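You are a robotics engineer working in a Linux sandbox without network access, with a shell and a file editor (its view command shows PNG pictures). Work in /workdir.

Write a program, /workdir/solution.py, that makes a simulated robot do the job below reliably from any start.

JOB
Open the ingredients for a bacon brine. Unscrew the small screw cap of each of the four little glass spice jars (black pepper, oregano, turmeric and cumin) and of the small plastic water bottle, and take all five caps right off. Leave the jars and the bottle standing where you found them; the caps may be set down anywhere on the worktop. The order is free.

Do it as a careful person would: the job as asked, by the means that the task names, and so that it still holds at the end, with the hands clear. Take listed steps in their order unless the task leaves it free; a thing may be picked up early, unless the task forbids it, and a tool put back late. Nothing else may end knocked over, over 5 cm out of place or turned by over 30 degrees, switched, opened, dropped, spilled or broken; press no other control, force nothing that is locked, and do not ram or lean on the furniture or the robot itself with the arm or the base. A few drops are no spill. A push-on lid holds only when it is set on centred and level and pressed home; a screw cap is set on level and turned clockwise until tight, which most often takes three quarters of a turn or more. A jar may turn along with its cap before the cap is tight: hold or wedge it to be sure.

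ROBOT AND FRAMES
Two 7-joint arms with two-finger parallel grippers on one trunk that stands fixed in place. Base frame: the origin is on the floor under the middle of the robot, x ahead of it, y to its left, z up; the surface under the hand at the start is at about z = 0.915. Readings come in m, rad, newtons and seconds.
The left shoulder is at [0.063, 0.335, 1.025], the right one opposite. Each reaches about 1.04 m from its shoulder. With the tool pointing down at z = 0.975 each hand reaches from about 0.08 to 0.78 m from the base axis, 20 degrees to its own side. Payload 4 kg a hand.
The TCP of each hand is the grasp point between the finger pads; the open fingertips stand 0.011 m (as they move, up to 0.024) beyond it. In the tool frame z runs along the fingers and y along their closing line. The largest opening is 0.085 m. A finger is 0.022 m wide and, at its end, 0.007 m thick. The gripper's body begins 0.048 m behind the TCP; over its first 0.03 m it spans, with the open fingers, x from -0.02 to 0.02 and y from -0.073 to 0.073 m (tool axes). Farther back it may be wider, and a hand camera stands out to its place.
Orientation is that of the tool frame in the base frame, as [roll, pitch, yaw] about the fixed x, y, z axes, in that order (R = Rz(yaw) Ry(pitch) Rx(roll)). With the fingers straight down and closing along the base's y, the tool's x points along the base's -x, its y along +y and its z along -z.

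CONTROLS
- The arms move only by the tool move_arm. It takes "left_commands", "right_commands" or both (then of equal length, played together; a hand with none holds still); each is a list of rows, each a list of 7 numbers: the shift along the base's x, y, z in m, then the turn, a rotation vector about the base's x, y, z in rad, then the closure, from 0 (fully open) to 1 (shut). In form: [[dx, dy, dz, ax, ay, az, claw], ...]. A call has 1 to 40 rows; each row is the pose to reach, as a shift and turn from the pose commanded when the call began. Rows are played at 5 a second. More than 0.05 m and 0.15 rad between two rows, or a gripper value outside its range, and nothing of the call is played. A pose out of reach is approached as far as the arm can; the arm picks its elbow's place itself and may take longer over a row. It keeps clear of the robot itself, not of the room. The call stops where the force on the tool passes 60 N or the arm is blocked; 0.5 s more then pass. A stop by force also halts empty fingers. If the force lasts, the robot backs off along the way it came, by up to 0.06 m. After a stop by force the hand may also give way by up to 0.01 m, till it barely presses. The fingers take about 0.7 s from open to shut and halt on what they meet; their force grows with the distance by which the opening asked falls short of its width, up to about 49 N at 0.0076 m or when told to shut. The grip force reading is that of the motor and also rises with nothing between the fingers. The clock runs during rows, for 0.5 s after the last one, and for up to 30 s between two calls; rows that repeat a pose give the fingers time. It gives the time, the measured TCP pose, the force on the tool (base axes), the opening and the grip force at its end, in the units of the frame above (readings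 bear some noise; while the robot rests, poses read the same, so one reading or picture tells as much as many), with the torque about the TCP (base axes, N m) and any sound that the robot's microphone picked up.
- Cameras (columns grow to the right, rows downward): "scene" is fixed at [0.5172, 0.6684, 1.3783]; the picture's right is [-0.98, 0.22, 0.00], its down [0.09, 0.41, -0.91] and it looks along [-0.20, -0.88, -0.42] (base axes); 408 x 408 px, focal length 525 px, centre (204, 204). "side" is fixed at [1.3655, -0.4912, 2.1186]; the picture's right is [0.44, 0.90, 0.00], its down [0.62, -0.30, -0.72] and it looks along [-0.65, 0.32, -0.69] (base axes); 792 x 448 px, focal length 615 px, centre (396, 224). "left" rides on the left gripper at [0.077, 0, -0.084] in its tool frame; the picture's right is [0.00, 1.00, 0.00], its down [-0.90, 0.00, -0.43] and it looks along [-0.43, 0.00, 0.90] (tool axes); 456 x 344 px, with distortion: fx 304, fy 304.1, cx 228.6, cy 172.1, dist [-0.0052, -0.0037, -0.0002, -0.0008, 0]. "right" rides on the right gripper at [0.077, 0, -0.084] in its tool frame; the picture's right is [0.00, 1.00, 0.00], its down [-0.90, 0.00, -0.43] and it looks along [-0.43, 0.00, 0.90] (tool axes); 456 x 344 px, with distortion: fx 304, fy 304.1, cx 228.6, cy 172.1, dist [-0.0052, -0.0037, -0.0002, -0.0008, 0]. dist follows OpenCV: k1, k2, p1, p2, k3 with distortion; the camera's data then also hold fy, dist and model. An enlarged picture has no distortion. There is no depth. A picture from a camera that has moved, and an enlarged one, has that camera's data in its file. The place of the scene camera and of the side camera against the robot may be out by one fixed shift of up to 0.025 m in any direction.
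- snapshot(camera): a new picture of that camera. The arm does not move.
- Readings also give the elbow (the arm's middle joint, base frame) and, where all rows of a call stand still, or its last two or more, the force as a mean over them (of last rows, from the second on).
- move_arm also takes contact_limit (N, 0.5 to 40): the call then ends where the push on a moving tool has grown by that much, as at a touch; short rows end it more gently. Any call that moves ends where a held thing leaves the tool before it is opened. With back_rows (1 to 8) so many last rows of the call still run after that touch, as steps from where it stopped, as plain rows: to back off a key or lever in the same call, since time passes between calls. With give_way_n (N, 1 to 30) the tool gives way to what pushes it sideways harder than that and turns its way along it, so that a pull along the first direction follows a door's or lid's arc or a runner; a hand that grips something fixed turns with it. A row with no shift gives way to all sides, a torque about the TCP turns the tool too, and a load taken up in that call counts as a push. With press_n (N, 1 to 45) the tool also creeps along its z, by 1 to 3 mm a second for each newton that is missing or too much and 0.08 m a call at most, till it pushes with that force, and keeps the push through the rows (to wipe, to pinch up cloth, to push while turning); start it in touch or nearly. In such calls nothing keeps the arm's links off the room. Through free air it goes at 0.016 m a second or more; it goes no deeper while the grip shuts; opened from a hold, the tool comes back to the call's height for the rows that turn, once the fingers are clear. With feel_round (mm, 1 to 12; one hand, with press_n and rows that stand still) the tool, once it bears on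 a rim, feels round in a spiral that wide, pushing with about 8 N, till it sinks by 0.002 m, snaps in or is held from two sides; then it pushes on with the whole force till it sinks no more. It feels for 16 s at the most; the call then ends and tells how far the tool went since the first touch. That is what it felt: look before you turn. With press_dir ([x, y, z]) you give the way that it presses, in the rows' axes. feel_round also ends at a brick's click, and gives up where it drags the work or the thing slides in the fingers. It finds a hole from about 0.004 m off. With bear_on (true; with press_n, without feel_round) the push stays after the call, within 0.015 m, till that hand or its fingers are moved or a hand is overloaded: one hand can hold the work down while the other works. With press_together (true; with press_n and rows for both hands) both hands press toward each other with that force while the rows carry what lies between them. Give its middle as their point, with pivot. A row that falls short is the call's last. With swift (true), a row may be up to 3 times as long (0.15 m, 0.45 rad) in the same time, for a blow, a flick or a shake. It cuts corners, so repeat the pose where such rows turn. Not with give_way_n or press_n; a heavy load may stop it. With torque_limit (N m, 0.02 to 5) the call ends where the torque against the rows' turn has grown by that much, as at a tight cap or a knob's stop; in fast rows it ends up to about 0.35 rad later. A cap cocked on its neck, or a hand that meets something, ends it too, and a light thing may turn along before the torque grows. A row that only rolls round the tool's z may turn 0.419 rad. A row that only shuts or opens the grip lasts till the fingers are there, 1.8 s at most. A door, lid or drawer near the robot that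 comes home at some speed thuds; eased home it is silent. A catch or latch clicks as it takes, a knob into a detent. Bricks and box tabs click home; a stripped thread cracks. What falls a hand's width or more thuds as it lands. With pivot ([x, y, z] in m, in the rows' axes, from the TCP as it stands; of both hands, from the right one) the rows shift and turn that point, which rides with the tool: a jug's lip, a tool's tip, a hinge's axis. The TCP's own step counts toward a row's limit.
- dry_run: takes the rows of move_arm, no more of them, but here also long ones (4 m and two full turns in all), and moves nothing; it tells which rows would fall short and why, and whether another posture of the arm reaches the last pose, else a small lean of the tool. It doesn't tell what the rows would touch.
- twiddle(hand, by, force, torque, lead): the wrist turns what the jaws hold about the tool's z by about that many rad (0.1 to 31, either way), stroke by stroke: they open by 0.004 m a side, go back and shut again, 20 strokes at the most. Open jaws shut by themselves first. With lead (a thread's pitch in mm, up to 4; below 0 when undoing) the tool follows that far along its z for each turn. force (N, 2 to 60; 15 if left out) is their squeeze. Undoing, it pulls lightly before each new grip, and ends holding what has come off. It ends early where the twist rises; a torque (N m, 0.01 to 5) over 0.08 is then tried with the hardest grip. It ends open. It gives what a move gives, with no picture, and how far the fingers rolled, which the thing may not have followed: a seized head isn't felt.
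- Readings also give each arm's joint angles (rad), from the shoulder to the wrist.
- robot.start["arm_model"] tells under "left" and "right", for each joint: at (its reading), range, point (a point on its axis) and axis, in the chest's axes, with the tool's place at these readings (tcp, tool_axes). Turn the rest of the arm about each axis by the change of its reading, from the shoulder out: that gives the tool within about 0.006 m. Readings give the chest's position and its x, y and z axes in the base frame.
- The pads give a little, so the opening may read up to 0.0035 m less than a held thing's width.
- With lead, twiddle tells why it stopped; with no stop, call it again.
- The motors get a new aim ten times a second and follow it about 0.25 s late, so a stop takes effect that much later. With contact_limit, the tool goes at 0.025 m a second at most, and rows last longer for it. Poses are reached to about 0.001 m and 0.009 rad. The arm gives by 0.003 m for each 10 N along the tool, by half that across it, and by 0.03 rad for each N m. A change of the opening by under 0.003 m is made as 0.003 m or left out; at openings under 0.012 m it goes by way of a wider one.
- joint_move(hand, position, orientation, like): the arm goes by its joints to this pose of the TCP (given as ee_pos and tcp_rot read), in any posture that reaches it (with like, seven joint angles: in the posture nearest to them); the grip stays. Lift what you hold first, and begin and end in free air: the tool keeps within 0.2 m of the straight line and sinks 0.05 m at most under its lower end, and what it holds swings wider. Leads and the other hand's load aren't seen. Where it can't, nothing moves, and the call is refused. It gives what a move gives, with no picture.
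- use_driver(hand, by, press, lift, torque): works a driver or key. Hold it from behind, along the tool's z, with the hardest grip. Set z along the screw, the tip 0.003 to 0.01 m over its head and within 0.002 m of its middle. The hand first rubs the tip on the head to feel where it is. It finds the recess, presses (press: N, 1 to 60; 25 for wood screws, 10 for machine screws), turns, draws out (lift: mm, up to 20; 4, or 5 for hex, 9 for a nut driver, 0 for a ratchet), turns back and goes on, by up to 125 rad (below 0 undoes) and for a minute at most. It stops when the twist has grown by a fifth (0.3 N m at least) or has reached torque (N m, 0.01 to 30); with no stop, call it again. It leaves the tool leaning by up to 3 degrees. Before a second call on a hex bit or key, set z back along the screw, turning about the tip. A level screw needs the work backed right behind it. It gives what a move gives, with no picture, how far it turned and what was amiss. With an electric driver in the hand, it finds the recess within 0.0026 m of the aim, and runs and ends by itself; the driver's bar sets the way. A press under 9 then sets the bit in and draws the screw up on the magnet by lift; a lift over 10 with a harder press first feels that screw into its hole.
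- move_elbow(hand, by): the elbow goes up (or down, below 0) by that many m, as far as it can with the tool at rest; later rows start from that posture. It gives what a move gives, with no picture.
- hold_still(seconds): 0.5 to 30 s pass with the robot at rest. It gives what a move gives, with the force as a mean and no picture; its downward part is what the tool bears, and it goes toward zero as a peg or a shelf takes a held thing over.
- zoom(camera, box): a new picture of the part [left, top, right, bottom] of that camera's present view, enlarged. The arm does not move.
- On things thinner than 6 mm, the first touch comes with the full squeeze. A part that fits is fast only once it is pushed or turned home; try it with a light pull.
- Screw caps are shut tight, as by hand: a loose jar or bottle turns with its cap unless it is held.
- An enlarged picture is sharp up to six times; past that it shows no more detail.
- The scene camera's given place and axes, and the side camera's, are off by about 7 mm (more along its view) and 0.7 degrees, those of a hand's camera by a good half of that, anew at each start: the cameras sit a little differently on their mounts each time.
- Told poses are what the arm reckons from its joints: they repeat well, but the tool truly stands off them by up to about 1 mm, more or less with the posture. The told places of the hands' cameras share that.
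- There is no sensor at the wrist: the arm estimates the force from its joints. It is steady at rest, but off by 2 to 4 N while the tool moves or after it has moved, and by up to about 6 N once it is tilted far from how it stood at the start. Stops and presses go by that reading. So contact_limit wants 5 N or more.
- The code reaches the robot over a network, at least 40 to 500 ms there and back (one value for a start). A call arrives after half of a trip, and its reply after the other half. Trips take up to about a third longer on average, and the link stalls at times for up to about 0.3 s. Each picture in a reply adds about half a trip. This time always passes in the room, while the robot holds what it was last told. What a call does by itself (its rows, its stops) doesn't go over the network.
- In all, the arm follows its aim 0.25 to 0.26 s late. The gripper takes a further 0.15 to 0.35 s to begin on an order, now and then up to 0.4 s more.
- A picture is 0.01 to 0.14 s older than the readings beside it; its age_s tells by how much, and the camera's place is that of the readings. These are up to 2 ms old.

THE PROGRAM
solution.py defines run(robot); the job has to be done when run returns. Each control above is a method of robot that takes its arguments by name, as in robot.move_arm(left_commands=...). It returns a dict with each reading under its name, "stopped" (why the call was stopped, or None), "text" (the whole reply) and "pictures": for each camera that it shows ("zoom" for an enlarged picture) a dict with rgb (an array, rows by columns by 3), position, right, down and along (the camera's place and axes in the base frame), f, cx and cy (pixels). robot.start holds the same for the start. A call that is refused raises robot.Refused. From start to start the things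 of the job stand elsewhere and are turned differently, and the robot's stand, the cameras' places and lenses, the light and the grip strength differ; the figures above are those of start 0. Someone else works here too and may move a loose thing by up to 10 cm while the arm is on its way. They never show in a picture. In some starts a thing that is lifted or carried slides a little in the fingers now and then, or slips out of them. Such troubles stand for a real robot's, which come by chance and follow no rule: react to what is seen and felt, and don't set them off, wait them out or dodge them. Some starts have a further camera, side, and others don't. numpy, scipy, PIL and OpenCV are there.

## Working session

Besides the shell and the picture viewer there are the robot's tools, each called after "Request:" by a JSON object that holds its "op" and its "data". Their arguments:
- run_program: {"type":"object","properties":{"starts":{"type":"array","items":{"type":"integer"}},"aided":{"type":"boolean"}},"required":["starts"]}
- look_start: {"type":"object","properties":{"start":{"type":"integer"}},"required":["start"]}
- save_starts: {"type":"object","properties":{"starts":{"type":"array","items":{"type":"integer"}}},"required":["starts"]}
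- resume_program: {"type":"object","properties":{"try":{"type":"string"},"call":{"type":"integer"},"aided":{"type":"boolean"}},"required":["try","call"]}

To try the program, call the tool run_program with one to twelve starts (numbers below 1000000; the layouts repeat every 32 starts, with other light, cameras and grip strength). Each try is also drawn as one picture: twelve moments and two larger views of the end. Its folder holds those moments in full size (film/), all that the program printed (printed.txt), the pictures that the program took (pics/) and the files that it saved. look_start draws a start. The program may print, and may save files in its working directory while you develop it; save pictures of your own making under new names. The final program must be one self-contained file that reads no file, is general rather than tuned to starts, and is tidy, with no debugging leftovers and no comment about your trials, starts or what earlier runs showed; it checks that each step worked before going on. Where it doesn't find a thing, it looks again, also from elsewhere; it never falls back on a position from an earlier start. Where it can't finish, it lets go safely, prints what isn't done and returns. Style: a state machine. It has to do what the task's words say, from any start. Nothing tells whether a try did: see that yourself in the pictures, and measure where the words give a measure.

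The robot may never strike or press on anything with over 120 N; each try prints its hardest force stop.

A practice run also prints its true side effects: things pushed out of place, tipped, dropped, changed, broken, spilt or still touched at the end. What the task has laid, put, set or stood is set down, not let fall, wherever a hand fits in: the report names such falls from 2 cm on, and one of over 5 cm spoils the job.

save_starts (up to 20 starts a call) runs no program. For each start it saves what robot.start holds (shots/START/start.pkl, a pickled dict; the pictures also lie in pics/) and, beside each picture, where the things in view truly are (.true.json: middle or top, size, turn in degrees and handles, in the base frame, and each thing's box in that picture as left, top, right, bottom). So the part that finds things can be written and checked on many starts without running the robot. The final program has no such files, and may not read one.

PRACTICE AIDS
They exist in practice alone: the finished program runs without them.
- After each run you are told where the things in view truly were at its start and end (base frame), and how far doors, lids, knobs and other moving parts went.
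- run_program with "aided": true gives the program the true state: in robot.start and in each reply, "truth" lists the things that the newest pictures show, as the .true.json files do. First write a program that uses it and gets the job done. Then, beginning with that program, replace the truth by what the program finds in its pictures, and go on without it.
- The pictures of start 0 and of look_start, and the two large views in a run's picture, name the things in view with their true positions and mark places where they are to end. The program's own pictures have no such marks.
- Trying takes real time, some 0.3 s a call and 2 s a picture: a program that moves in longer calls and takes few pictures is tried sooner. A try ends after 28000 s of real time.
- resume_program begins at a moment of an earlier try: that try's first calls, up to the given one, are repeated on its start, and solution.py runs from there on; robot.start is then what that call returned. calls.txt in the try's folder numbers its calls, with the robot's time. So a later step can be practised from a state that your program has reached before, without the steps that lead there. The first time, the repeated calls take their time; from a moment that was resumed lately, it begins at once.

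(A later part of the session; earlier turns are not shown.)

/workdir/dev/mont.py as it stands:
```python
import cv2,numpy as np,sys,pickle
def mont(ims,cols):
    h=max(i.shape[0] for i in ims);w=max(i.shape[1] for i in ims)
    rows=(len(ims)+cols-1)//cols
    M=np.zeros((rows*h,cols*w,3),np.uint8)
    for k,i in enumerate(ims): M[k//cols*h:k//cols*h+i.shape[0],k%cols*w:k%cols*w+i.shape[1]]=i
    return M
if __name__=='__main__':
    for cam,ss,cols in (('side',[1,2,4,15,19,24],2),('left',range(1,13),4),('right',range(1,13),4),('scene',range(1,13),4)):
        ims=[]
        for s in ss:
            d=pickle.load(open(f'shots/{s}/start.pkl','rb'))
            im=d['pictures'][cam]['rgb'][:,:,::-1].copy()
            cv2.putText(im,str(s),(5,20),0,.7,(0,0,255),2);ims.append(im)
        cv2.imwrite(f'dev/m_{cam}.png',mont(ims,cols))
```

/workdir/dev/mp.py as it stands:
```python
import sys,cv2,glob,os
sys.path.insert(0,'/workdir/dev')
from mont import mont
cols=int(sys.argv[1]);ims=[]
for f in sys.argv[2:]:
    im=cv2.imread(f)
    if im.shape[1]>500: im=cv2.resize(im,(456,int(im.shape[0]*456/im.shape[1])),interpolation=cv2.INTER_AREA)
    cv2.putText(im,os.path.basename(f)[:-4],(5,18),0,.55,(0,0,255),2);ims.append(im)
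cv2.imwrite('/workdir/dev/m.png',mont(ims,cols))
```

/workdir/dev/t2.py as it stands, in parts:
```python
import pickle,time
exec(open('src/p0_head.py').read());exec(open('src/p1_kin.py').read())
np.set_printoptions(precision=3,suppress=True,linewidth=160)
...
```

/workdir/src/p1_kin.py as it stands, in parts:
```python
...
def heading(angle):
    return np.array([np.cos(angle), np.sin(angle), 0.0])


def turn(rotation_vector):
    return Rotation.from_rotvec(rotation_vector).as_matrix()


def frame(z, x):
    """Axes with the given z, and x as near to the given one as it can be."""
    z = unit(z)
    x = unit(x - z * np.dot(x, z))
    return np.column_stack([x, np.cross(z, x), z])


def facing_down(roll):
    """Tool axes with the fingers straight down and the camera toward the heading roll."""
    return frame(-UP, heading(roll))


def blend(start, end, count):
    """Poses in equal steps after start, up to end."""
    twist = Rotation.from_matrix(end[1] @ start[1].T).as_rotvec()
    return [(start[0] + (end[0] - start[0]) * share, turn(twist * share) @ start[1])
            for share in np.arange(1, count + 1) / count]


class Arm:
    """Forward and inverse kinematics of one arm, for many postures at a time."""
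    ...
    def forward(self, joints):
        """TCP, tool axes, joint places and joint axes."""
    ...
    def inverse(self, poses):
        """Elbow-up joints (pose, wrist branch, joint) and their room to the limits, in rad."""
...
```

```bash
cd /workdir; cat > src/p0_head.py <<'E'
"""Unscrews the caps of four spice jars and a water bottle and sets them down on the worktop.

One hand holds each container from the side while the other turns its cap from above. The hand
cameras find the caps and the free worktop, and a model of both arms picks grips that clear
everything else. The job runs as a state machine (class Job). Units are m, rad and N.
"""
from dataclasses import dataclass, field
from functools import lru_cache
from itertools import product

import cv2
import numpy as np
from scipy import ndimage
from scipy.optimize import least_squares
from scipy.spatial import cKDTree
from scipy.spatial.transform import Rotation

HANDS = ("left", "right")
OTHER = {"left": "right", "right": "left"}
SIDE = {"left": 1.0, "right": -1.0}
UP = np.array([0.0, 0.0, 1.0])
TABLE_Z = 0.915
FULL_OPEN = 0.0853
CAMERA_PLACE = np.array([0.077, 0.0, -0.084])
CAMERA_AXES = Rotation.from_euler("yz", [-0.4445, np.pi / 2]).as_matrix()


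@dataclass(frozen=True)
class Grip:
    """How the holding hand takes a container from the side."""
    tilt: float
    camera_below: bool
    height: float
    setback: float


@dataclass(frozen=True)
class Kind:
    """The shape of a container; heights count from the worktop."""
    name: str
    count: int
    width: float
    cap_width: float
    cap_foot: float
    cap_top: float
    outline: tuple
    grips: tuple


JAR = Kind("spice jar", 4, 0.043, 0.039, 0.085, 0.103, ((0.022, 0.104),),
           (Grip(0.52, True, 0.046, 0.002), Grip(0.61, True, 0.053, 0.006),
            Grip(0.20, False, 0.050, 0.0), Grip(0.30, False, 0.042, 0.003)))
BOTTLE = Kind("water bottle", 1, 0.064, 0.032, 0.203, 0.216, ((0.032, 0.17), (0.025, 0.19), (0.017, 0.217)),
              (Grip(0.52, True, 0.085, 0.008), Grip(0.30, True, 0.100, 0.008), Grip(0.30, False, 0.085, 0.008)))
KINDS = (JAR, BOTTLE)


@dataclass(eq=False)
class Thing:
    """A container or a loose cap, by the point where it stands on the worktop."""
    kind: Kind
    colour: str
    place: np.ndarray
    loose_cap: bool = False
    opened: bool = False
    attempts: int = 0

    def __str__(self):
        return f"{self.kind.name} with the {self.colour} cap at {np.round(self.place[:2], 2).tolist()}"

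    def cylinders(self):
        outline = self.kind.outline
        if self.loose_cap:
            outline = ((self.kind.cap_width / 2, self.kind.cap_top - self.kind.cap_foot),)
        return [(*self.place[:2], radius, TABLE_Z + height) for radius, height in outline]

E
cat > src/p2_model.py <<'E'

# ---------------------------------------------------------------- clearances

def fingertip(opening):
    """How far the fingertips stand beyond the TCP at an opening."""
    return np.sqrt(0.0572 ** 2 - (opening / 2 - 0.0062) ** 2) - 0.0332


def box_skin(*spans):
    """Points about 1 cm apart on the faces of a box."""
    ticks = [np.linspace(low, high, int(np.ceil(abs(high - low) / 0.011)) + 1) for low, high in spans]
    grid = np.array(list(product(*ticks)))
    return grid[((grid == grid.min(0)) | (grid == grid.max(0))).any(1)]


@lru_cache(maxsize=None)
def hand_shape(opening):
    """The hand as rows of x, y, z and radius in the tool frame."""
    half, tip = opening / 2, fingertip(opening)
    finger = np.vstack([
        box_skin((-0.011, 0.011), (half, half + 0.0075), (tip - 0.038, tip)),
        box_skin((-0.011, 0.011), (half + 0.007, half + 0.014), (tip - 0.046, tip - 0.006)),
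        box_skin((-0.015, 0.015), (half + 0.008, half + 0.033), (tip - 0.056, tip - 0.046)),
        box_skin((-0.019, 0.019), (0.0, min(half + 0.04, 0.076)), (tip - 0.075, -0.048)),
        box_skin((-0.019, 0.019), (0.0, np.clip(half + 0.033, 0.067, 0.074)), (-0.098, tip - 0.075)),
        box_skin((-0.018, 0.018), (half, half + 0.01), (-0.048, tip - 0.044))])
    camera = box_skin((-0.013, 0.013), (-0.017, 0.017), (-0.013, 0.013)) @ turn([0, 0.4445, 0])
    collar = [0.038 * heading(angle) + z * UP for angle in np.arange(20) * np.pi / 10 for z in (-0.105, -0.117)]
    skin = np.vstack([
        finger, finger * [1, -1, 1], camera + [0.081, 0.0, -0.101], collar,
        box_skin((-0.055, -0.031), (-0.018, 0.018), (-0.123, -0.086)),
        box_skin((0.035, 0.079), (-0.045, 0.045), (-0.170, -0.140))])
    wrist = [(0, 0, z, 0.04) for z in np.arange(-0.135, -0.25, -0.02)] + [(0, 0, -0.275, 0.05), (0, 0, -0.31, 0.062)]
    return np.vstack([np.column_stack([skin, np.zeros(len(skin))]), [(0.052, 0, -0.118, 0.012)], wrist])


def hand_body(pose, opening):
    shape = hand_shape(round(opening, 3))
    return np.column_stack([shape[:, :3] @ pose[1].T + pose[0], shape[:, 3]])


def arm_body(arm, joints, opening):
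    """The whole arm as balls; the links are padded, since the robot picks its own elbow."""
    tcp, tool, places, _ = (part[0] for part in arm.forward(joints))
    links = np.vstack([np.linspace(places[1], places[3], 7), np.linspace(places[3], places[5], 8)[1:-1]])
    radii = np.interp(np.arange(len(links)), [0, 6, 12], [0.065, 0.085, 0.058])
    return np.vstack([hand_body((tcp, tool), opening), np.column_stack([links, radii])])


class Solid:
    """A body that tells how far other bodies are from it, up to 10 cm."""

    def __init__(self, body):
        self.skin = cKDTree(body[body[:, 3] == 0, :3])
        self.balls = body[body[:, 3] > 0]

    def gap(self, body):
        to_skin = self.skin.query(body[:, :3], distance_upper_bound=0.19)[0]
        to_balls = (np.linalg.norm(body[:, None, :3] - self.balls[:, :3], axis=2) - self.balls[:, 3]).min(1)
        return min(0.1, (np.minimum(to_skin, to_balls) - body[:, 3]).min())


class Room:
    """What an arm has to clear: the worktop, the clutter round it, the trunk and some things."""

    def __init__(self, worktop, things):
        self.worktop = worktop
        self.cylinders = np.array([(0.0, 0.0, 0.05, 1.7)] + [row for thing in things for row in thing.cylinders()])

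    def gap(self, body):
        x, y, radius, top = self.cylinders.T
        beside = np.column_stack([np.hypot(body[:, :1] - x, body[:, 1:2] - y) - radius,
                                  self.worktop.to_clutter(body)])
        above = body[:, 2:3] - np.append(top, TABLE_Z + Worktop.CLUTTER_HEIGHT)
        gaps = np.hypot(np.maximum(beside, 0), np.maximum(above, 0)) + np.minimum(np.maximum(beside, above), 0)
        to_table = body[:, 2] - TABLE_Z + 0.01
        to_side = np.maximum(0.70 - np.abs(body[:, 1]), body[:, 2] - 1.35)
        return (np.minimum(gaps.min(1), np.minimum(to_table, to_side)) - body[:, 3]).min()

E
cat > src/p4_plan.py <<'E'

# ---------------------------------------------------------------- planning

ROLLS = np.radians(np.arange(0, 360, 10))
ROLL_STEP = ROLLS[1]
CRUISE_Z = 1.21
STANDOFF = 0.022
LOOK_RISE = 0.045
CARRY_RISE = 0.032
HOLD_SLACK = 0.022
CAP_SLACK = 0.012
LEAST_GAP = 0.007


@dataclass
class Plan:
    """How one container is opened: who holds it, from where, and the turning hand's stroke."""
    thing: Thing
    holder: str
    grip: Grip
    approach: float
    branch: int
    slide: np.ndarray
    stroke: tuple
    score: float

    @property
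    def turner(self):
        return OTHER[self.holder]

    def hold_poses(self):
        return hold_poses(self.thing, self.grip, self.approach, self.slide)


def hold_opening(kind):
    return min(kind.width + HOLD_SLACK, FULL_OPEN)


def hold_poses(thing, grip, approach, slide):
    """The holder's way: cruising, just above, beside, round the container, and slid to the work place."""
    ahead = heading(approach)
    tool = frame(ahead * np.cos(grip.tilt) - UP * np.sin(grip.tilt), -UP if grip.camera_below else UP)
    around = thing.place - grip.setback * ahead + grip.height * UP
    beside = around - STANDOFF * ahead
    above = beside + (thing.kind.cap_top + 0.04 - grip.height) * UP
    cruising = beside + (max(CRUISE_Z, above[2] + 0.03) - beside[2]) * UP
    return [(point, tool) for point in (cruising, above, beside, around, around + slide)]


def cap_pose(kind, place, roll, rise=0.0):
    """The turning hand on a cap, with its fingertips just short of the cap's lower edge."""
    return place + (kind.cap_foot + 0.0015 + fingertip(kind.cap_width) + rise) * UP, facing_down(roll)


def path_room(arm, poses):
    """Per wrist branch, the least room to the joint limits along poses; below 0 if the joints jump."""
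    joints, room = arm.inverse(poses)
    jumps = np.abs(np.diff(joints, axis=0)).max(axis=(0, 2), initial=0.0)
    return joints, np.where(jumps < 1.2, room.min(0), -1.0)


@lru_cache(maxsize=None)
def hand_to_hand(kind, grip):
    """The gap between the two hands for each roll, counted from the holder's approach."""
    thing = Thing(kind, "", np.zeros(3))
    holder = Solid(hand_body(hold_poses(thing, grip, 0.0, 0.0)[-1], kind.width))
    return np.array([holder.gap(hand_body(cap_pose(kind, thing.place, roll), kind.cap_width + CAP_SLACK))
                     for roll in ROLLS])


def roll_gaps(arm, room, kind, place):
    """The turning hand's gap to the room for each roll; below 0 where the arm can't take it."""
    low = [cap_pose(kind, place, roll) for roll in ROLLS]
    joints, spare = arm.inverse(low + [cap_pose(kind, place, roll, LOOK_RISE) for roll in ROLLS])
    usable = ((spare[:, 0] > 0) & (np.abs(joints[:, 0, 6]) < 2.4)).reshape(2, -1).all(0)
    return np.array([room.gap(hand_body(pose, kind.cap_width + CAP_SLACK)) if good else -1.0
                     for pose, good in zip(low, usable)])


def best_stroke(gaps):
    """The worth of the best run of neighbouring rolls, and its first and last roll."""
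    best, least = (-np.inf, None), gaps
    for steps in range(1, 11):
        least = np.minimum(least, np.roll(gaps, -steps))
        first = int(least.argmax())
        if steps >= 3 and least[first] >= LEAST_GAP:
            worth = min(least[first], 0.016) / 0.016 + 0.6 * np.sqrt(steps / 10)
            best = max(best, (worth, (ROLLS[first], ROLLS[first] + steps * ROLL_STEP)), key=lambda pair: pair[0])
    return best


def plans_at(arms, room, thing, holder, slide):
    """All ways for one holder to open a container that it first slides by so much."""
    kind, plans = thing.kind, []
    gaps = roll_gaps(arms[OTHER[holder]], room, kind, thing.place + slide)
    if best_stroke(gaps)[1] is None:
        return plans
    ways = list(product(kind.grips, range(len(ROLLS))))
    poses = [hold_poses(thing, grip, ROLLS[index], slide) for grip, index in ways]
    joints, spare = arms[holder].inverse([pose for way in poses for pose in way])
    joints, spare = joints.reshape(len(ways), -1, 2, 7), spare.reshape(len(ways), -1, 2).min(1)
    spare[np.abs(np.diff(joints, axis=1)).max(axis=(1, 3)) > 1.0] = -1.0
    for (grip, index), way, postures, room_left in zip(ways, poses, joints, spare):
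        branch = int(room_left.argmax())
        worth, stroke = best_stroke(np.minimum(gaps, np.roll(hand_to_hand(kind, grip), index)))
        if room_left[branch] <= 0 or stroke is None:
            continue
        gap = min(room.gap(arm_body(arms[holder], posture, hold_opening(kind))) for posture in postures[2:, branch])
        if gap >= LEAST_GAP:
            score = worth + 1.5 * min(gap, 0.025) / 0.025 + 2.0 * min(room_left[branch], 0.35)
            score -= 0.4 * slide.any() + 6.0 * np.linalg.norm(slide)
            plans.append(Plan(thing, holder, grip, ROLLS[index], branch, slide, stroke, score))
    return plans


def slides(arm, worktop, room, thing):
    """Free slides along the worktop that bring a container into an arm's reach, short ones first."""
    toward = arm.points[1] - thing.place
    bearing = np.arctan2(toward[1], toward[0])
    for length in (0.025, 0.05, 0.08, 0.12, 0.16):
        options = [length * heading(bearing + swing) for swing in (0.0, 0.7, -0.7, 1.4, -1.4, np.pi)]
        tracks = [np.linspace(thing.place, thing.place + slide, 12)[1:] for slide in options]
        yield [slide for slide, track in zip(options, tracks)
               if worktop.to_rim(track[-1:])[0] > thing.kind.width / 2 + 0.02
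               and room.gap(np.column_stack([track + 0.05 * UP, np.full(len(track), thing.kind.width / 2)])) > 0.012]


def arms_fit(arms, room, plan):
    """Whether the arms clear each other while the cap is turned, and the holder the room while it slides."""
    kind, way = plan.thing.kind, plan.hold_poses()
    postures = arms[plan.holder].inverse(blend(way[-2], way[-1], 4))[0][:, plan.branch]
    bodies = [arm_body(arms[plan.holder], posture, kind.width) for posture in postures]
    holder, turner = Solid(bodies[-1]), arms[plan.turner]
    poses = [cap_pose(kind, plan.thing.place + plan.slide, roll, rise)
             for roll in np.linspace(*plan.stroke, 3) for rise in (0.0, 0.02, LOOK_RISE)]
    turning = [arm_body(turner, posture, kind.cap_width + CAP_SLACK) for posture in turner.inverse(poses)[0][:, 0]]
    return (min(map(room.gap, bodies + turning)) >= LEAST_GAP - 0.001
            and min(map(holder.gap, turning)) >= LEAST_GAP - 0.001)


def plan_opening(arms, worktop, things, thing, barred=()):
    """The best way to open a container, in its place if there is a good one; None if there is no way."""
    room = Room(worktop, [other for other in things if other is not thing])
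    rounds = zip(*(slides(arms[OTHER[holder]], worktop, room, thing) for holder in HANDS))
    best = None
    for options in [([np.zeros(3)],) * 2, *rounds]:
        plans = [plan for holder, choices in zip(HANDS, options) for slide in choices
                 for plan in plans_at(arms, room, thing, holder, slide)
                 if (plan.holder, plan.grip, plan.approach) not in barred]
        plans.sort(key=lambda plan: -plan.score)
        plan = next((plan for plan in plans if arms_fit(arms, room, plan)), None)
        if best and (not plan or plan.score <= best.score):
            break
        best = plan
        if best and best.score > 3.0:
            break
    return best

E
cat > dev/fakeworktop.py <<'E'
class Worktop:
    CLUTTER_HEIGHT=0.09
    def __init__(s,edge,back): s.edge=edge;s.back=back
    def to_clutter(s,p): return s.back-p[:,0]
    def to_rim(s,p): return np.minimum(s.back-p[:,0],p[:,0]-s.edge)
E
cat > dev/truth.py <<'E'
import json,glob,pickle
def load(s):
    d=pickle.load(open(f'/workdir/shots/{s}/start.pkl','rb'));th={}
    for f in glob.glob(f'/workdir/shots/{s}/pics/*.true.json'):
        for t in json.load(open(f))['things']: th[(t['name'],tuple(t['centre']))]=t
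    T=[Thing(JAR if t['name']=='spice jar' else BOTTLE,'?',np.array(t['centre'][:2]+[TABLE_Z])) for t in th.values() if t['name'] in('spice jar','water bottle')]
    # table edge from the left picture
    c=d['pictures']['left'];g=c['rgb'][:,215:240].min(2).mean(1);r=np.argmax(g>90)
    ray=c['along']+c['down']*(r-c['cy'])/c['f'];edge=(c['position']+ray*(TABLE_Z-c['position'][2])/ray[2])[0]
    return d,T,edge
E
cat > dev/t3.py <<'E'
import time
for f in ('src/p0_head','src/p1_kin','src/p2_model','dev/fakeworktop','src/p4_plan','dev/truth'): exec(open(f+'.py').read())
np.set_printoptions(precision=3,suppress=True,linewidth=200)
print(CAMERA_AXES)
for k in KINDS:
  for g in k.grips:
    print(g,(hand_to_hand(k,g)*1000).round().astype(int))
    t=Thing(k,'',np.array([0.5,0,TABLE_Z]));w=hold_poses(t,g,0,0);R=Room(Worktop(0,9),[t])
    print('   own gaps',[round(R.gap(hand_body(p,hold_opening(k))),4) for p in w+blend(w[1],w[2],5)],'low',(lambda b:(b[:,2]-b[:,3]).min()-TABLE_Z)(hand_body(w[-1],k.width)))
for s in range(32):
    d,T,edge=load(s);arms={h:Arm(d,h) for h in HANDS};W=Worktop(edge,edge+0.38);out=[];t0=time.time()
    for t in T:
        p=plan_opening(arms,W,T,t)
        out.append('NONE'.ljust(30) if p is None else '%s g%d az%3d b%d s%2d st%3d %.2f |'%(p.holder[0],t.kind.grips.index(p.grip),np.degrees(p.approach).round(),p.branch,round(np.linalg.norm(p.slide)*100),round(np.degrees(p.stroke[1]-p.stroke[0])),p.score))
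    print('%2d %.2f'%(s,edge),*out,'%.1fs'%(time.time()-t0))
E
python3 dev/t3.py
```

```text
[[ 0.    -1.    -0.   ]
 [ 0.903  0.    -0.43 ]
 [ 0.43   0.     0.903]]
Grip(tilt=0.52, camera_below=True, height=0.046, setback=0.002) [14 12 10  7  5  4  4  2  4  2  4  2  4  4  5  7 10 12 14 12 10  7  5  4  4  2  4  2  4  2  4  4  5  7 10 12]
   own gaps [np.float64(0.095), np.float64(0.0247), np.float64(0.0107), np.float64(0.0105), np.float64(0.0105), np.float64(0.0135), np.float64(0.0107), np.float64(0.0107), np.float64(0.0107), np.float64(0.0107)] low 0.01194800659654538
Grip(tilt=0.61, camera_below=True, height=0.053, setback=0.006) [8 5 4 3 2 3 1 2 2 1 2 2 1 3 2 3 4 5 8 5 4 3 2 3 1 2 2 1 2 2 1 3 2 3 4 5]
   own gaps [np.float64(0.1059), np.float64(0.0256), np.float64(0.0113), np.float64(0.0105), np.float64(0.0105), np.float64(0.0162), np.float64(0.0115), np.float64(0.0113), np.float64(0.0113), np.float64(0.0113)] low 0.029504062893190186
Grip(tilt=0.2, camera_below=False, height=0.05, setback=0.0) [18 16 16 15 14 12  5  5  4  5  4  5  5 12 14 15 16 16 18 16 16 15 14 12  5  5  4  5  4  5  5 12 14 15 16 16]
   own gaps [np.float64(0.0622), np.float64(0.0272), np.float64(0.0106), np.float64(0.0105), np.float64(0.0105), np.float64(0.0128), np.float64(0.0108), np.float64(0.0106), np.float64(0.0106), np.float64(0.0106)] low 0.013181900667107005
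Grip(tilt=0.3, camera_below=False, height=0.042, setback=0.003) [24 23 21 20 16  8  3  4  2  2  2  4  3  8 16 20 21 23 24 23 21 20 16  8  3  4  2  2  2  4  3  8 16 20 21 23]
   own gaps [np.float64(0.0668), np.float64(0.0264), np.float64(0.0109), np.float64(0.0105), np.float64(0.0105), np.float64(0.0128), np.float64(0.0115), np.float64(0.0109), np.float64(0.0109), np.float64(0.0109)] low 0.014871230870966867
Grip(tilt=0.52, camera_below=True, height=0.085, setback=0.008) [54 51 47 43 41 40 39 39 39 40 39 39 39 40 41 43 47 51 54 51 47 43 41 40 39 39 39 40 39 39 39 40 41 43 47 51]
   own gaps [np.float64(0.071), np.float64(0.0406), np.float64(0.0131), np.float64(0.0082), np.float64(0.0082), np.float64(0.0294), np.float64(0.018), np.float64(0.0131), np.float64(0.0131), np.float64(0.0131)] low 0.0509480065965453
Grip(tilt=0.3, camera_below=True, height=0.1, setback=0.008) [69 65 61 57 54 52 50 50 50 51 50 50 50 52 54 57 61 65 69 65 61 57 54 52 50 50 50 51 50 50 50 52 54 57 61 65]
   own gaps [np.float64(0.0618), np.float64(0.0401), np.float64(0.0135), np.float64(0.0105), np.float64(0.0105), np.float64(0.0301), np.float64(0.019), np.float64(0.0135), np.float64(0.0135), np.float64(0.0135)] low 0.037728801321156746
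Grip(tilt=0.3, camera_below=False, height=0.085, setback=0.008) [53 49 44 40 36 33 32 31 31 32 31 31 32 33 36 40 44 49 53 49 44 40 36 33 32 31 31 32 31 31 32 33 36 40 44 49]
   own gaps [np.float64(0.0618), np.float64(0.0401), np.float64(0.0135), np.float64(0.0105), np.float64(0.0105), np.float64(0.0294), np.float64(0.0166), np.float64(0.0135), np.float64(0.0135), np.float64(0.0135)] low 0.057871230870966794
 0 0.29 l g3 az 20 b1 s 0 st 80 3.31 | r g3 az  0 b1 s 0 st 80 3.74 | l g3 az270 b1 s 0 st 80 3.65 | l g3 az350 b1 s 0 st 80 3.74 | l g0 az240 b0 s 0 st100 3.80 | 2.8s
 1 0.28 r g3 az330 b1 s 0 st 80 3.74 | r g0 az110 b0 s 0 st 40 2.54 | r g3 az 50 b1 s 0 st 80 3.39 | l g3 az240 b1 s 0 st 80 3.72 | l g1 az250 b0 s 0 st100 3.80 | 4.0s
 2 0.38 l g3 az350 b1 s 2 st 80 3.15 | r g3 az 10 b1 s 0 st 80 3.74 | r g3 az  0 b1 s 0 st 80 3.74 | l g3 az 10 b1 s 0 st 80 3.58 | NONE                           3.9s
 3 0.33 r g3 az 90 b1 s 0 st 80 3.36 | l g3 az270 b1 s 0 st 80 3.45 | l g3 az 20 b1 s 0 st 80 3.01 | l g3 az 10 b1 s 0 st 80 3.74 | l g0 az280 b0 s 0 st100 3.80 | 2.0s
 4 0.34 l g3 az  0 b1 s 0 st 80 3.74 | r g3 az 80 b1 s 0 st 80 3.72 | r g3 az  0 b1 s 0 st 80 3.74 | l g3 az330 b1 s 0 st 80 3.73 | l g0 az330 b0 s 0 st100 3.80 | 2.0s
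 5 0.38 l g3 az 20 b1 s 0 st 80 3.74 | r g3 az 50 b1 s 0 st 80 3.39 | l g3 az250 b1 s 0 st 80 3.32 | l g3 az320 b1 s 0 st 80 3.68 | l g1 az280 b0 s 2 st100 3.25 | 3.2s
 6 0.33 l g3 az270 b1 s 0 st 80 3.67 | r g3 az350 b1 s 0 st 80 3.74 | l g3 az260 b1 s 0 st 80 3.45 | r g3 az100 b1 s 0 st 80 3.59 | l g0 az340 b0 s 0 st100 3.80 | 2.7s
 7 0.34 l g3 az240 b1 s 0 st 80 3.50 | l g3 az280 b1 s 2 st 80 2.80 | r g3 az120 b1 s 0 st 80 3.72 | l g3 az310 b1 s 0 st 80 3.49 | l g1 az280 b0 s 0 st100 3.80 | 5.0s
 8 0.33 r g3 az 80 b1 s 0 st 80 3.39 | r g3 az 50 b1 s 0 st 80 3.38 | r g0 az 10 b0 s 0 st 40 2.99 | l g3 az260 b1 s 0 st 80 3.71 | l g2 az  0 b0 s 0 st100 2.78 | 9.6s
 9 0.33 l g3 az 20 b1 s 0 st 80 3.74 | r g3 az 30 b0 s 0 st 80 3.71 | r g3 az 20 b1 s 0 st 80 3.71 | l g3 az270 b1 s 0 st 80 3.54 | l g0 az250 b0 s 0 st100 3.80 | 2.9s
10 0.38 l g3 az 20 b1 s 0 st 80 3.74 | r g2 az340 b0 s 0 st 80 3.03 | l g3 az 30 b1 s 0 st 80 3.73 | l g3 az290 b1 s 0 st 80 3.60 | l g1 az280 b0 s 5 st100 3.10 | 3.1s
11 0.38 r g3 az 80 b1 s 0 st 80 3.63 | r g3 az 40 b1 s 0 st 80 3.69 | r g3 az 10 b1 s 0 st 80 3.74 | l g3 az  0 b1 s 0 st 80 3.74 | l g0 az330 b0 s 0 st100 3.80 | 2.1s
12 0.33 r g3 az330 b1 s 0 st 80 3.74 | r g3 az330 b1 s 0 st 80 3.37 | NONE                           l g3 az 10 b0 s 0 st 80 3.72 | l g1 az330 b0 s 0 st100 3.80 | 9.4s
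13 0.34 r g3 az320 b1 s 0 st 80 3.44 | r g3 az 40 b1 s 0 st 80 3.73 | r g3 az 10 b1 s 0 st 80 3.74 | l g3 az250 b0 s 0 st 80 3.74 | l g1 az350 b0 s 0 st100 2.93 | 2.4s
14 0.34 l g3 az280 b1 s 0 st 80 3.71 | r g3 az 80 b1 s 0 st 80 3.54 | l g3 az 30 b1 s 0 st 80 3.74 | l g3 az  0 b1 s 0 st 80 3.74 | l g0 az330 b0 s 0 st100 3.80 | 1.6s
15 0.38 NONE                           r g3 az 10 b1 s 0 st 80 3.74 | l g3 az290 b1 s 8 st 80 2.39 | l g3 az  0 b1 s 0 st 80 3.74 | l g1 az  0 b0 s 5 st100 2.44 | 18.4s
16 0.29 r g3 az 70 b1 s 0 st 80 3.05 | r g3 az 90 b1 s 0 st 80 3.72 | l g3 az280 b1 s 0 st 80 3.72 | l g3 az340 b1 s 0 st 80 3.74 | l g2 az280 b1 s 0 st100 3.72 | 3.1s
17 0.32 r g3 az 80 b1 s 0 st 80 3.34 | NONE                           r g3 az110 b0 s 0 st 80 3.74 | r g3 az330 b1 s 0 st 80 3.74 | l g1 az270 b0 s 2 st100 2.58 | 10.2s
18 0.29 l g0 az220 b0 s 0 st 40 2.39 | r g3 az120 b0 s 0 st 80 3.74 | l g3 az270 b1 s 0 st 80 3.14 | l g3 az240 b1 s 0 st 80 3.72 | l g2 az250 b0 s 0 st100 3.80 | 5.2s
19 0.38 r g2 az330 b0 s 5 st 80 2.73 | r g3 az 20 b1 s 0 st 80 3.74 | r g3 az 10 b1 s 0 st 80 3.74 | l g3 az 20 b1 s 5 st 80 3.04 | l g0 az340 b0 s 2 st100 3.25 | 5.3s
20 0.38 r g3 az 10 b1 s 0 st 80 3.73 | r g3 az 30 b1 s 0 st 80 3.74 | r g3 az  0 b1 s 0 st 80 3.74 | l g3 az  0 b1 s 0 st 80 3.74 | l g0 az250 b1 s 0 st100 3.80 | 2.4s
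21 0.33 l g3 az260 b1 s 0 st 80 3.72 | NONE                           r g3 az 20 b1 s 0 st 80 3.74 | r g3 az 70 b1 s 0 st 80 3.29 | l g0 az  0 b0 s 0 st100 3.80 | 8.7s
22 0.38 l g3 az300 b1 s 0 st 80 3.64 | r g3 az 90 b0 s 0 st 80 2.59 | r g3 az  0 b1 s 0 st 80 3.74 | l g3 az280 b1 s 0 st 80 3.65 | NONE                           9.9s
23 0.33 l g3 az 20 b1 s 0 st 80 3.74 | r g3 az 40 b1 s 0 st 80 3.50 | r g3 az 30 b1 s 0 st 80 3.72 | l g3 az  0 b1 s 0 st 80 3.74 | l g0 az250 b0 s 0 st100 3.80 | 2.9s
24 0.38 l g3 az260 b1 s 0 st 80 3.44 | r g3 az  0 b1 s 0 st 80 3.74 | NONE                           r g3 az110 b1 s 2 st 80 2.60 | l g0 az350 b0 s 0 st100 3.24 | 7.9s
25 0.38 l g3 az 20 b1 s 2 st 80 3.19 | r g3 az 20 b1 s 0 st 80 3.74 | r g3 az340 b0 s 5 st 80 2.17 | l g3 az300 b1 s 0 st 60 3.53 | NONE                           8.0s
26 0.39 l g3 az  0 b1 s 0 st 80 3.74 | r g3 az 10 b1 s 0 st 80 3.74 | r g3 az  0 b1 s 0 st 80 3.74 | l g3 az340 b1 s 0 st 80 3.74 | l g1 az280 b0 s 0 st100 3.80 | 2.2s
27 0.33 l g3 az350 b1 s 0 st 80 3.74 | l g3 az270 b1 s 0 st 80 3.61 | r g3 az 10 b1 s 0 st 80 3.74 | r g3 az 90 b1 s 0 st 80 3.38 | l g1 az350 b0 s 0 st100 3.80 | 2.5s
28 0.38 r g3 az330 b1 s 0 st 80 3.74 | r g3 az 40 b1 s 0 st 80 3.73 | r g3 az  0 b1 s 0 st 80 3.74 | NONE                           l g0 az330 b0 s 0 st100 3.80 | 7.1s
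29 0.38 l g3 az270 b1 s 0 st 80 3.72 | r g3 az  0 b1 s 0 st 80 3.74 | r g3 az  0 b1 s 0 st 80 3.74 | l g3 az350 b1 s 0 st 80 3.74 | l g0 az270 b0 s 0 st100 3.80 | 1.9s
30 0.33 l g3 az 20 b1 s 0 st 80 3.74 | r g3 az120 b0 s 0 st 80 3.08 | r g3 az 70 b1 s 0 st 80 3.23 | r g3 az 80 b1 s 0 st 80 3.49 | l g0 az270 b0 s 0 st100 3.80 | 2.0s
31 0.39 r g3 az310 b1 s 0 st 80 3.06 | r g3 az 20 b1 s 0 st 80 3.74 | l g3 az270 b1 s 0 st 80 3.72 | l g3 az290 b1 s 0 st 80 3.72 | l g2 az240 b0 s 0 st100 3.24 | 3.2s
```

```bash
cd /workdir; python3 - <<'E'
import re
s=open('src/p0_head.py').read()
s=s.replace('CAMERA_AXES = Rotation.from_euler("yz", [-0.4445, np.pi / 2]).as_matrix()','CAMERA_AXES = Rotation.from_euler("zy", [np.pi / 2, -0.4445]).as_matrix()')
s=s.replace('''(Grip(0.52, True, 0.046, 0.002), Grip(0.61, True, 0.053, 0.006),
            Grip(0.20, False, 0.050, 0.0), Grip(0.30, False, 0.042, 0.003)))''','''(Grip(0.30, False, 0.042, 0.003), Grip(0.42, False, 0.036, 0.008), Grip(0.62, True, 0.036, 0.008)))''')
s=s.replace('''(Grip(0.52, True, 0.085, 0.008), Grip(0.30, True, 0.100, 0.008), Grip(0.30, False, 0.085, 0.008)))''','''(Grip(0.30, False, 0.085, 0.008), Grip(0.30, False, 0.13, 0.008), Grip(0.52, True, 0.085, 0.008)))''')
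open('src/p0_head.py','w').write(s)
s=open('src/p1_kin.py').read()
s=s.replace('''def facing_down(roll):
    """Tool axes with the fingers straight down and the camera toward the heading roll."""
    return frame(-UP, heading(roll))
''','''def facing_down(roll, lean):
    """Tool axes with the fingers down, the camera toward the heading roll and the wrist leant that way."""
    return frame(-UP * np.cos(lean) - heading(roll) * np.sin(lean), heading(roll))
''')
open('src/p1_kin.py','w').write(s)
E
cat > src/p4_plan.py <<'E'

# ---------------------------------------------------------------- planning

ROLL_STEP = np.radians(10)
ROLLS = ROLL_STEP * np.arange(36)
LEANS = (0.0, -0.22, 0.22, -0.44, 0.44, -0.66, 0.66)
CRUISE_Z = 1.21
STANDOFF = 0.022
LOOK_RISE = 0.04
CARRY_RISE = 0.032
HOLD_SLACK = 0.02
CAP_SLACK = 0.012
LEAST_GAP = 0.006


@dataclass
class Plan:
    """How one container is opened: who holds it and from where, and how the other hand turns the cap."""
    thing: Thing
    holder: str
    grip: Grip
    approach: float
    branch: int
    lean: float
    stroke: tuple
    score: float

    @property
    def turner(self):
        return OTHER[self.holder]

    def hold_poses(self):
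        return hold_poses(self.thing, self.grip, self.approach)

    def cap_pose(self, roll, rise=0.0):
        return cap_pose(self.thing.kind, self.thing.place, roll, self.lean, rise)


def hold_opening(kind):
    return min(kind.width + HOLD_SLACK, FULL_OPEN)


def hold_poses(thing, grip, approach):
    """The holder's way: cruising, just above the container, beside it and round it."""
    ahead = heading(approach)
    tool = frame(ahead * np.cos(grip.tilt) - UP * np.sin(grip.tilt), -UP if grip.camera_below else UP)
    around = thing.place - grip.setback * ahead + grip.height * UP
    beside = around - STANDOFF * ahead
    above = beside + (thing.kind.cap_top + 0.04 - grip.height) * UP
    cruising = beside + (max(CRUISE_Z, above[2] + 0.03) - beside[2]) * UP
    return [(point, tool) for point in (cruising, above, beside, around)]


def cap_pose(kind, place, roll, lean, rise=0.0):
    """The turning hand on a cap, with its fingertips just short of the cap's lower edge."""
    tool = facing_down(roll, lean)
    return place + (kind.cap_foot + 0.0015 + rise) * UP - fingertip(kind.cap_width) * tool[:, 2], tool


@lru_cache(maxsize=None)
def hand_to_hand(kind, grip, lean):
    """The gap between the two hands for each roll, counted from the holder's approach."""
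    thing = Thing(kind, "", np.zeros(3))
    holder = Solid(hand_body(hold_poses(thing, grip, 0.0)[-1], kind.width))
    half = [holder.gap(hand_body(cap_pose(kind, thing.place, roll, lean), kind.cap_width + CAP_SLACK))
            for roll in ROLLS[:len(ROLLS) // 2 + 1]]
    return np.array(half + half[-2:0:-1])


def roll_gaps(arm, room, thing, lean):
    """The turning hand's gap to the room for each roll; below 0 where the arm can't take it."""
    poses = [cap_pose(thing.kind, thing.place, roll, lean, rise) for rise in (0.0, LOOK_RISE) for roll in ROLLS]
    joints, spare = arm.inverse(poses)
    usable = ((spare[:, 0] > 0) & (np.abs(joints[:, 0, 6]) < 2.4)).reshape(2, -1).all(0)
    return np.array([room.gap(hand_body(pose, thing.kind.cap_width + CAP_SLACK)) if good else -1.0
                     for pose, good in zip(poses, usable)])


def best_stroke(gaps):
    """The worth of the best run of neighbouring rolls, and its first and last roll."""
    best, least = (-np.inf, None), gaps
    for steps in range(1, 11):
        least = np.minimum(least, np.roll(gaps, -steps))
        first = int(least.argmax())
        worth = min(least[first], 0.016) / 0.016 + 0.8 * np.sqrt(steps / 10)
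        if steps >= 3 and least[first] >= LEAST_GAP and worth > best[0]:
            best = worth, (ROLLS[first], ROLLS[first] + steps * ROLL_STEP)
    return best


def holds(arm, room, thing):
    """The ways in which an arm can hold a container: grip, index of the approach, wrist branch and worth."""
    ways = list(product(thing.kind.grips, range(len(ROLLS))))
    joints, spare = arm.inverse([pose for grip, index in ways for pose in hold_poses(thing, grip, ROLLS[index])])
    joints, spare = joints.reshape(len(ways), -1, 2, 7), spare.reshape(len(ways), -1, 2).min(1)
    spare[np.abs(np.diff(joints, axis=1)).max(axis=(1, 3)) > 1.0] = -1.0
    found = []
    for (grip, index), postures, left in zip(ways, joints, spare):
        branch = int(left.argmax())
        if left[branch] > 0:
            gap = min(room.gap(arm_body(arm, posture, hold_opening(thing.kind))) for posture in postures[2:, branch])
            if gap >= LEAST_GAP:
                found.append((grip, index, branch, 1.5 * min(gap, 0.025) / 0.025 + 2.0 * min(left[branch], 0.35)))
    return found


def arms_fit(arms, room, plan):
    """Whether the turning arm clears the holding arm and the room all through its stroke."""
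    kind, holder, turner = plan.thing.kind, arms[plan.holder], arms[plan.turner]
    holding = Solid(arm_body(holder, holder.inverse(plan.hold_poses()[-1:])[0][0, plan.branch], kind.width))
    poses = [plan.cap_pose(roll, rise) for roll in np.linspace(*plan.stroke, 3) for rise in (0.0, 0.02, LOOK_RISE)]
    bodies = (arm_body(turner, posture, kind.cap_width + CAP_SLACK) for posture in turner.inverse(poses)[0][:, 0])
    return all(min(room.gap(body), holding.gap(body)) >= LEAST_GAP - 0.001 for body in bodies)


def plan_openings(arms, worktop, things, thing):
    """Yields the ways to open a container where it stands, the best first."""
    room = Room(worktop, [other for other in things if other is not thing])
    plans = []
    for holder in HANDS:
        ways = holds(arms[holder], room, thing)
        for lean in LEANS if ways else ():
            gaps = roll_gaps(arms[OTHER[holder]], room, thing, lean)
            for grip, index, branch, hold_worth in ways if gaps.max() > 0 else ():
                worth, stroke = best_stroke(np.minimum(gaps, np.roll(hand_to_hand(thing.kind, grip, lean), index)))
                if stroke:
                    score = hold_worth + worth - 1.2 * abs(lean)
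                    plans.append(Plan(thing, holder, grip, ROLLS[index], branch, lean, stroke, score))
    plans.sort(key=lambda plan: -plan.score)
    return (plan for plan in plans if arms_fit(arms, room, plan))

E
cat > dev/t3.py <<'E'
import time,sys
for f in ('src/p0_head','src/p1_kin','src/p2_model','dev/fakeworktop','src/p4_plan','dev/truth'): exec(open(f+'.py').read())
np.set_printoptions(precision=3,suppress=True,linewidth=200)
print(CAMERA_AXES)
for k in KINDS:
  for g in k.grips:
    for l in (0,-.44,.44) if k is JAR else (0,): print(k.grips.index(g),l,(hand_to_hand(k,g,l)*1000).round().astype(int)[:19])
    t=Thing(k,'',np.array([0.5,0,TABLE_Z]));w=hold_poses(t,g,0);R=Room(Worktop(0,9),[t])
    print('   own gaps',np.array([R.gap(hand_body(p,hold_opening(k))) for p in w]),'low',(lambda b:(b[:,2]-b[:,3]).min()-TABLE_Z)(hand_body(w[-1],k.width)))
for s in range(32):
    d,T,edge=load(s);arms={h:Arm(d,h) for h in HANDS};W=Worktop(edge,edge+0.385);out=[];t0=time.time()
    for t in T:
        p=next(plan_openings(arms,W,T,t),None)
        out.append('NONE'.ljust(32) if p is None else '%s g%d az%3d b%d l%3d st%3d %.2f |'%(p.holder[0],t.kind.grips.index(p.grip),np.degrees(p.approach).round(),p.branch,round(np.degrees(p.lean)),round(np.degrees(p.stroke[1]-p.stroke[0])),p.score))
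    if 'NONE' in ''.join(out) or 1: print('%2d'%(s),*out,'%.1fs'%(time.time()-t0))
E
python3 dev/t3.py
```

```text
[[ 0.    -0.903 -0.43 ]
 [ 1.     0.     0.   ]
 [ 0.    -0.43   0.903]]
0 0 [24 23 21 20 16  8  3  4  2  2  2  4  3  8 16 20 21 23 24]
0 -0.44 [ 4  5  2  2  1  2  1  2  1  4  6 15 16 18 19 21 24 26 29]
0 0.44 [29 26 24 21 19 18 16 15  6  4  1  2  1  2  1  2  2  2  2]
   own gaps [0.067 0.026 0.01  0.01 ] low 0.014871230870966867
1 0 [28 26 22 16 10  4  1  1  1  1  1  1  1  4 10 16 22 26 29]
1 -0.44 [ 1  2  2  2  1  1  2  1  2  3  4 13 20 21 23 26 29 31 33]
1 0.44 [33 31 29 26 23 21 20 13  4  3  2  1  2  1  1  2  2  1  1]
   own gaps [0.075 0.026 0.011 0.01 ] low 0.01701963033383669
2 0 [23 20 17 13 10  5  4  4  4  5  4  4  4  5 10 13 17 20 23]
2 -0.44 [ 9  4  2  2  2  2  1  1  1  3  3  8 12 14 16 18 21 24 28]
2 0.44 [ 28  24  21  18  16  14  12   8   3   3   1   1   1   2   2   2  -5 -18 -18]
   own gaps [0.106 0.025 0.011 0.01 ] low 0.013690278293839064
0 0 [53 49 44 40 36 33 32 31 31 32 31 31 32 33 36 40 44 49 53]
   own gaps [0.062 0.04  0.013 0.01 ] low 0.057871230870966794
1 0 [46 42 37 33 26 19 16 15 15 16 15 15 16 19 26 33 37 42 46]
   own gaps [0.062 0.04  0.013 0.01 ] low 0.10287123087096672
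2 0 [54 51 47 43 41 40 39 39 39 40 39 39 39 40 41 43 47 51 54]
   own gaps [0.071 0.04  0.012 0.008] low 0.0509480065965453
 0 l g0 az 20 b1 l  0 st 80 3.48 | r g0 az  0 b1 l  0 st 80 3.92 | l g0 az270 b1 l  0 st 80 3.83 | l g0 az350 b1 l  0 st 80 3.92 | l g1 az240 b1 l  0 st100 4.00 | 7.4s
 1 r g0 az330 b1 l  0 st 80 3.91 | r g1 az110 b0 l  0 st 60 3.61 | r g2 az 90 b0 l  0 st 40 3.64 | l g0 az240 b1 l  0 st 80 3.90 | l g0 az250 b0 l  0 st100 4.00 | 4.9s
 2 l g1 az260 b0 l-13 st 70 3.39 | r g0 az 10 b1 l  0 st 80 3.92 | l g0 az 30 b1 l  0 st 80 3.92 | l g0 az 10 b1 l  0 st 80 3.76 | l g1 az350 b0 l-13 st 70 3.35 | 4.1s
 3 r g0 az 90 b1 l  0 st 80 3.54 | l g0 az270 b1 l  0 st 80 3.63 | l g0 az250 b0 l  0 st 80 3.22 | l g0 az 10 b1 l  0 st 80 3.92 | l g0 az280 b1 l  0 st100 4.00 | 5.1s
 4 l g0 az  0 b1 l  0 st 80 3.92 | r g0 az 80 b1 l  0 st 80 3.90 | r g0 az  0 b1 l  0 st 80 3.92 | l g0 az330 b1 l  0 st 80 3.91 | l g0 az330 b1 l  0 st100 4.00 | 4.3s
 5 l g0 az 20 b1 l  0 st 80 3.92 | r g0 az 50 b1 l  0 st 80 3.57 | r g2 az 90 b0 l  0 st 40 3.64 | l g0 az320 b1 l  0 st 80 3.86 | l g0 az280 b0 l-13 st100 3.74 | 3.2s
 6 l g0 az270 b1 l  0 st 80 3.89 | r g0 az350 b1 l  0 st 80 3.92 | l g0 az260 b1 l  0 st 80 3.63 | r g0 az100 b1 l  0 st 80 3.81 | l g0 az260 b0 l  0 st100 4.00 | 5.2s
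 7 l g0 az240 b1 l  0 st 80 3.67 | l g1 az280 b1 l-13 st 90 3.36 | r g0 az120 b1 l  0 st 80 3.90 | l g0 az310 b1 l  0 st 80 3.67 | l g0 az280 b0 l  0 st100 4.00 | 4.2s
 8 r g2 az350 b0 l  0 st 40 3.62 | r g1 az 40 b1 l  0 st 60 3.68 | r g2 az 10 b0 l  0 st 40 3.55 | l g0 az260 b1 l  0 st 80 3.89 | l g1 az260 b0 l  0 st100 3.84 | 3.6s
 9 l g0 az 20 b1 l  0 st 80 3.92 | r g0 az 30 b0 l  0 st 80 3.89 | r g0 az 20 b1 l  0 st 80 3.88 | l g0 az270 b1 l  0 st 80 3.72 | l g0 az240 b0 l  0 st100 4.00 | 4.7s
10 l g0 az 20 b1 l  0 st 80 3.92 | l g1 az280 b1 l-25 st 50 3.24 | l g0 az 30 b1 l  0 st 80 3.91 | l g0 az290 b1 l  0 st 80 3.78 | l g0 az340 b0 l-13 st100 3.74 | 5.2s
11 r g0 az 80 b1 l  0 st 80 3.81 | r g0 az 40 b1 l  0 st 80 3.87 | r g0 az 10 b1 l  0 st 80 3.92 | l g0 az  0 b1 l  0 st 80 3.92 | l g0 az330 b1 l  0 st100 4.00 | 5.6s
12 r g0 az330 b1 l  0 st 80 3.92 | r g0 az330 b1 l  0 st 80 3.53 | NONE                             l g0 az 10 b0 l  0 st 80 3.90 | l g0 az330 b0 l  0 st100 4.00 | 4.0s
13 r g1 az350 b1 l  0 st 60 3.68 | r g0 az 40 b1 l  0 st 80 3.91 | r g0 az 10 b1 l  0 st 80 3.92 | l g0 az340 b1 l  0 st 80 3.92 | l g1 az330 b0 l  0 st100 3.94 | 5.0s
14 l g0 az280 b1 l  0 st 80 3.90 | r g1 az 40 b1 l  0 st 60 3.82 | l g0 az 30 b1 l  0 st 80 3.92 | l g0 az  0 b1 l  0 st 80 3.92 | l g0 az330 b1 l  0 st100 4.00 | 4.6s
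15 NONE                             r g0 az 10 b1 l  0 st 80 3.92 | l g1 az290 b1 l-25 st 50 3.02 | l g0 az  0 b1 l  0 st 80 3.92 | l g1 az  0 b0 l-13 st 80 3.60 | 3.3s
16 r g2 az  0 b0 l  0 st 40 3.56 | r g0 az 90 b1 l  0 st 80 3.90 | l g0 az280 b1 l  0 st 80 3.90 | l g0 az340 b1 l  0 st 80 3.92 | l g1 az250 b0 l  0 st100 4.00 | 4.8s
17 r g1 az 80 b1 l  0 st 60 3.65 | NONE                             r g0 az110 b0 l  0 st 80 3.92 | r g0 az330 b1 l  0 st 80 3.91 | l g0 az270 b1 l-13 st100 3.74 | 4.2s
18 l g1 az220 b0 l  0 st 60 3.06 | r g0 az120 b0 l  0 st 80 3.92 | l g0 az270 b1 l  0 st 80 3.32 | l g0 az240 b1 l  0 st 80 3.90 | l g0 az250 b0 l  0 st100 4.00 | 4.3s
19 r g0 az330 b0 l-13 st 40 3.12 | r g0 az 20 b1 l  0 st 80 3.92 | r g0 az 10 b1 l  0 st 80 3.92 | l g0 az 10 b1 l-13 st 40 3.24 | l g0 az  0 b0 l-13 st100 3.74 | 4.5s
20 r g0 az 10 b1 l  0 st 80 3.91 | r g0 az 30 b1 l  0 st 80 3.92 | r g0 az  0 b1 l  0 st 80 3.92 | l g0 az  0 b1 l  0 st 80 3.92 | l g0 az260 b1 l  0 st100 4.00 | 4.8s
21 l g0 az260 b1 l  0 st 80 3.90 | l g1 az280 b0 l-25 st 30 2.45 | r g0 az 20 b1 l  0 st 80 3.92 | l g2 az250 b1 l  0 st 40 3.53 | l g0 az340 b1 l  0 st100 4.00 | 4.7s
22 l g0 az300 b1 l  0 st 80 3.82 | l g1 az290 b1 l-38 st 30 2.82 | r g0 az  0 b1 l  0 st 80 3.92 | l g0 az280 b1 l  0 st 80 3.84 | l g1 az330 b1 l  0 st100 3.83 | 5.0s
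23 l g0 az 20 b1 l  0 st 80 3.92 | r g1 az 40 b1 l  0 st 60 3.79 | r g0 az 30 b1 l  0 st 80 3.90 | l g0 az  0 b1 l  0 st 80 3.92 | l g0 az270 b1 l  0 st100 4.00 | 4.8s
24 l g0 az260 b1 l  0 st 80 3.62 | r g0 az  0 b1 l  0 st 80 3.92 | r g1 az 90 b0 l-13 st 50 2.75 | r g1 az100 b0 l-13 st 40 3.19 | r g0 az 90 b1 l-13 st100 3.74 | 4.6s
25 r g1 az 60 b1 l-13 st 40 3.44 | r g0 az 20 b1 l  0 st 80 3.92 | l g1 az310 b1 l-38 st 30 2.82 | l g0 az300 b1 l  0 st 60 3.68 | l g1 az350 b0 l-13 st 70 3.17 | 2.8s
26 l g0 az  0 b1 l  0 st 80 3.92 | r g0 az 10 b1 l  0 st 80 3.92 | r g0 az  0 b1 l  0 st 80 3.92 | l g0 az340 b1 l  0 st 80 3.92 | l g0 az330 b0 l  0 st100 4.00 | 3.0s
27 l g0 az350 b1 l  0 st 80 3.92 | l g0 az270 b1 l  0 st 80 3.79 | r g0 az 10 b1 l  0 st 80 3.91 | l g1 az250 b1 l  0 st 60 3.82 | l g0 az350 b0 l  0 st100 4.00 | 3.6s
28 r g0 az330 b1 l  0 st 80 3.91 | r g0 az 40 b1 l  0 st 80 3.91 | r g0 az  0 b1 l  0 st 80 3.92 | r g1 az 50 b1 l-25 st 40 1.79 | l g0 az330 b1 l  0 st100 4.00 | 3.1s
29 l g0 az270 b1 l  0 st 80 3.90 | r g0 az  0 b1 l  0 st 80 3.92 | l g0 az 10 b1 l  0 st 80 3.92 | l g0 az350 b1 l  0 st 80 3.92 | l g0 az260 b0 l  0 st100 4.00 | 4.1s
30 l g0 az 20 b1 l  0 st 80 3.92 | r g0 az120 b0 l  0 st 80 3.51 | r g2 az 90 b0 l  0 st 40 3.64 | l g1 az320 b1 l  0 st 60 3.73 | l g1 az270 b0 l  0 st100 4.00 | 4.8s
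31 r g2 az340 b0 l  0 st 40 3.62 | r g0 az 20 b1 l  0 st 80 3.92 | l g0 az270 b1 l  0 st 80 3.90 | l g0 az290 b1 l  0 st 80 3.89 | l g1 az240 b0 l  0 st100 4.00 | 4.9s
```

```bash
cd /workdir/runs/005_start0/pics; python3 /workdir/dev/mp.py 3 075_right.png 077_right.png 083_right.png 085_right.png 095_left.png 102_left.png
```

```text
(no output)
```

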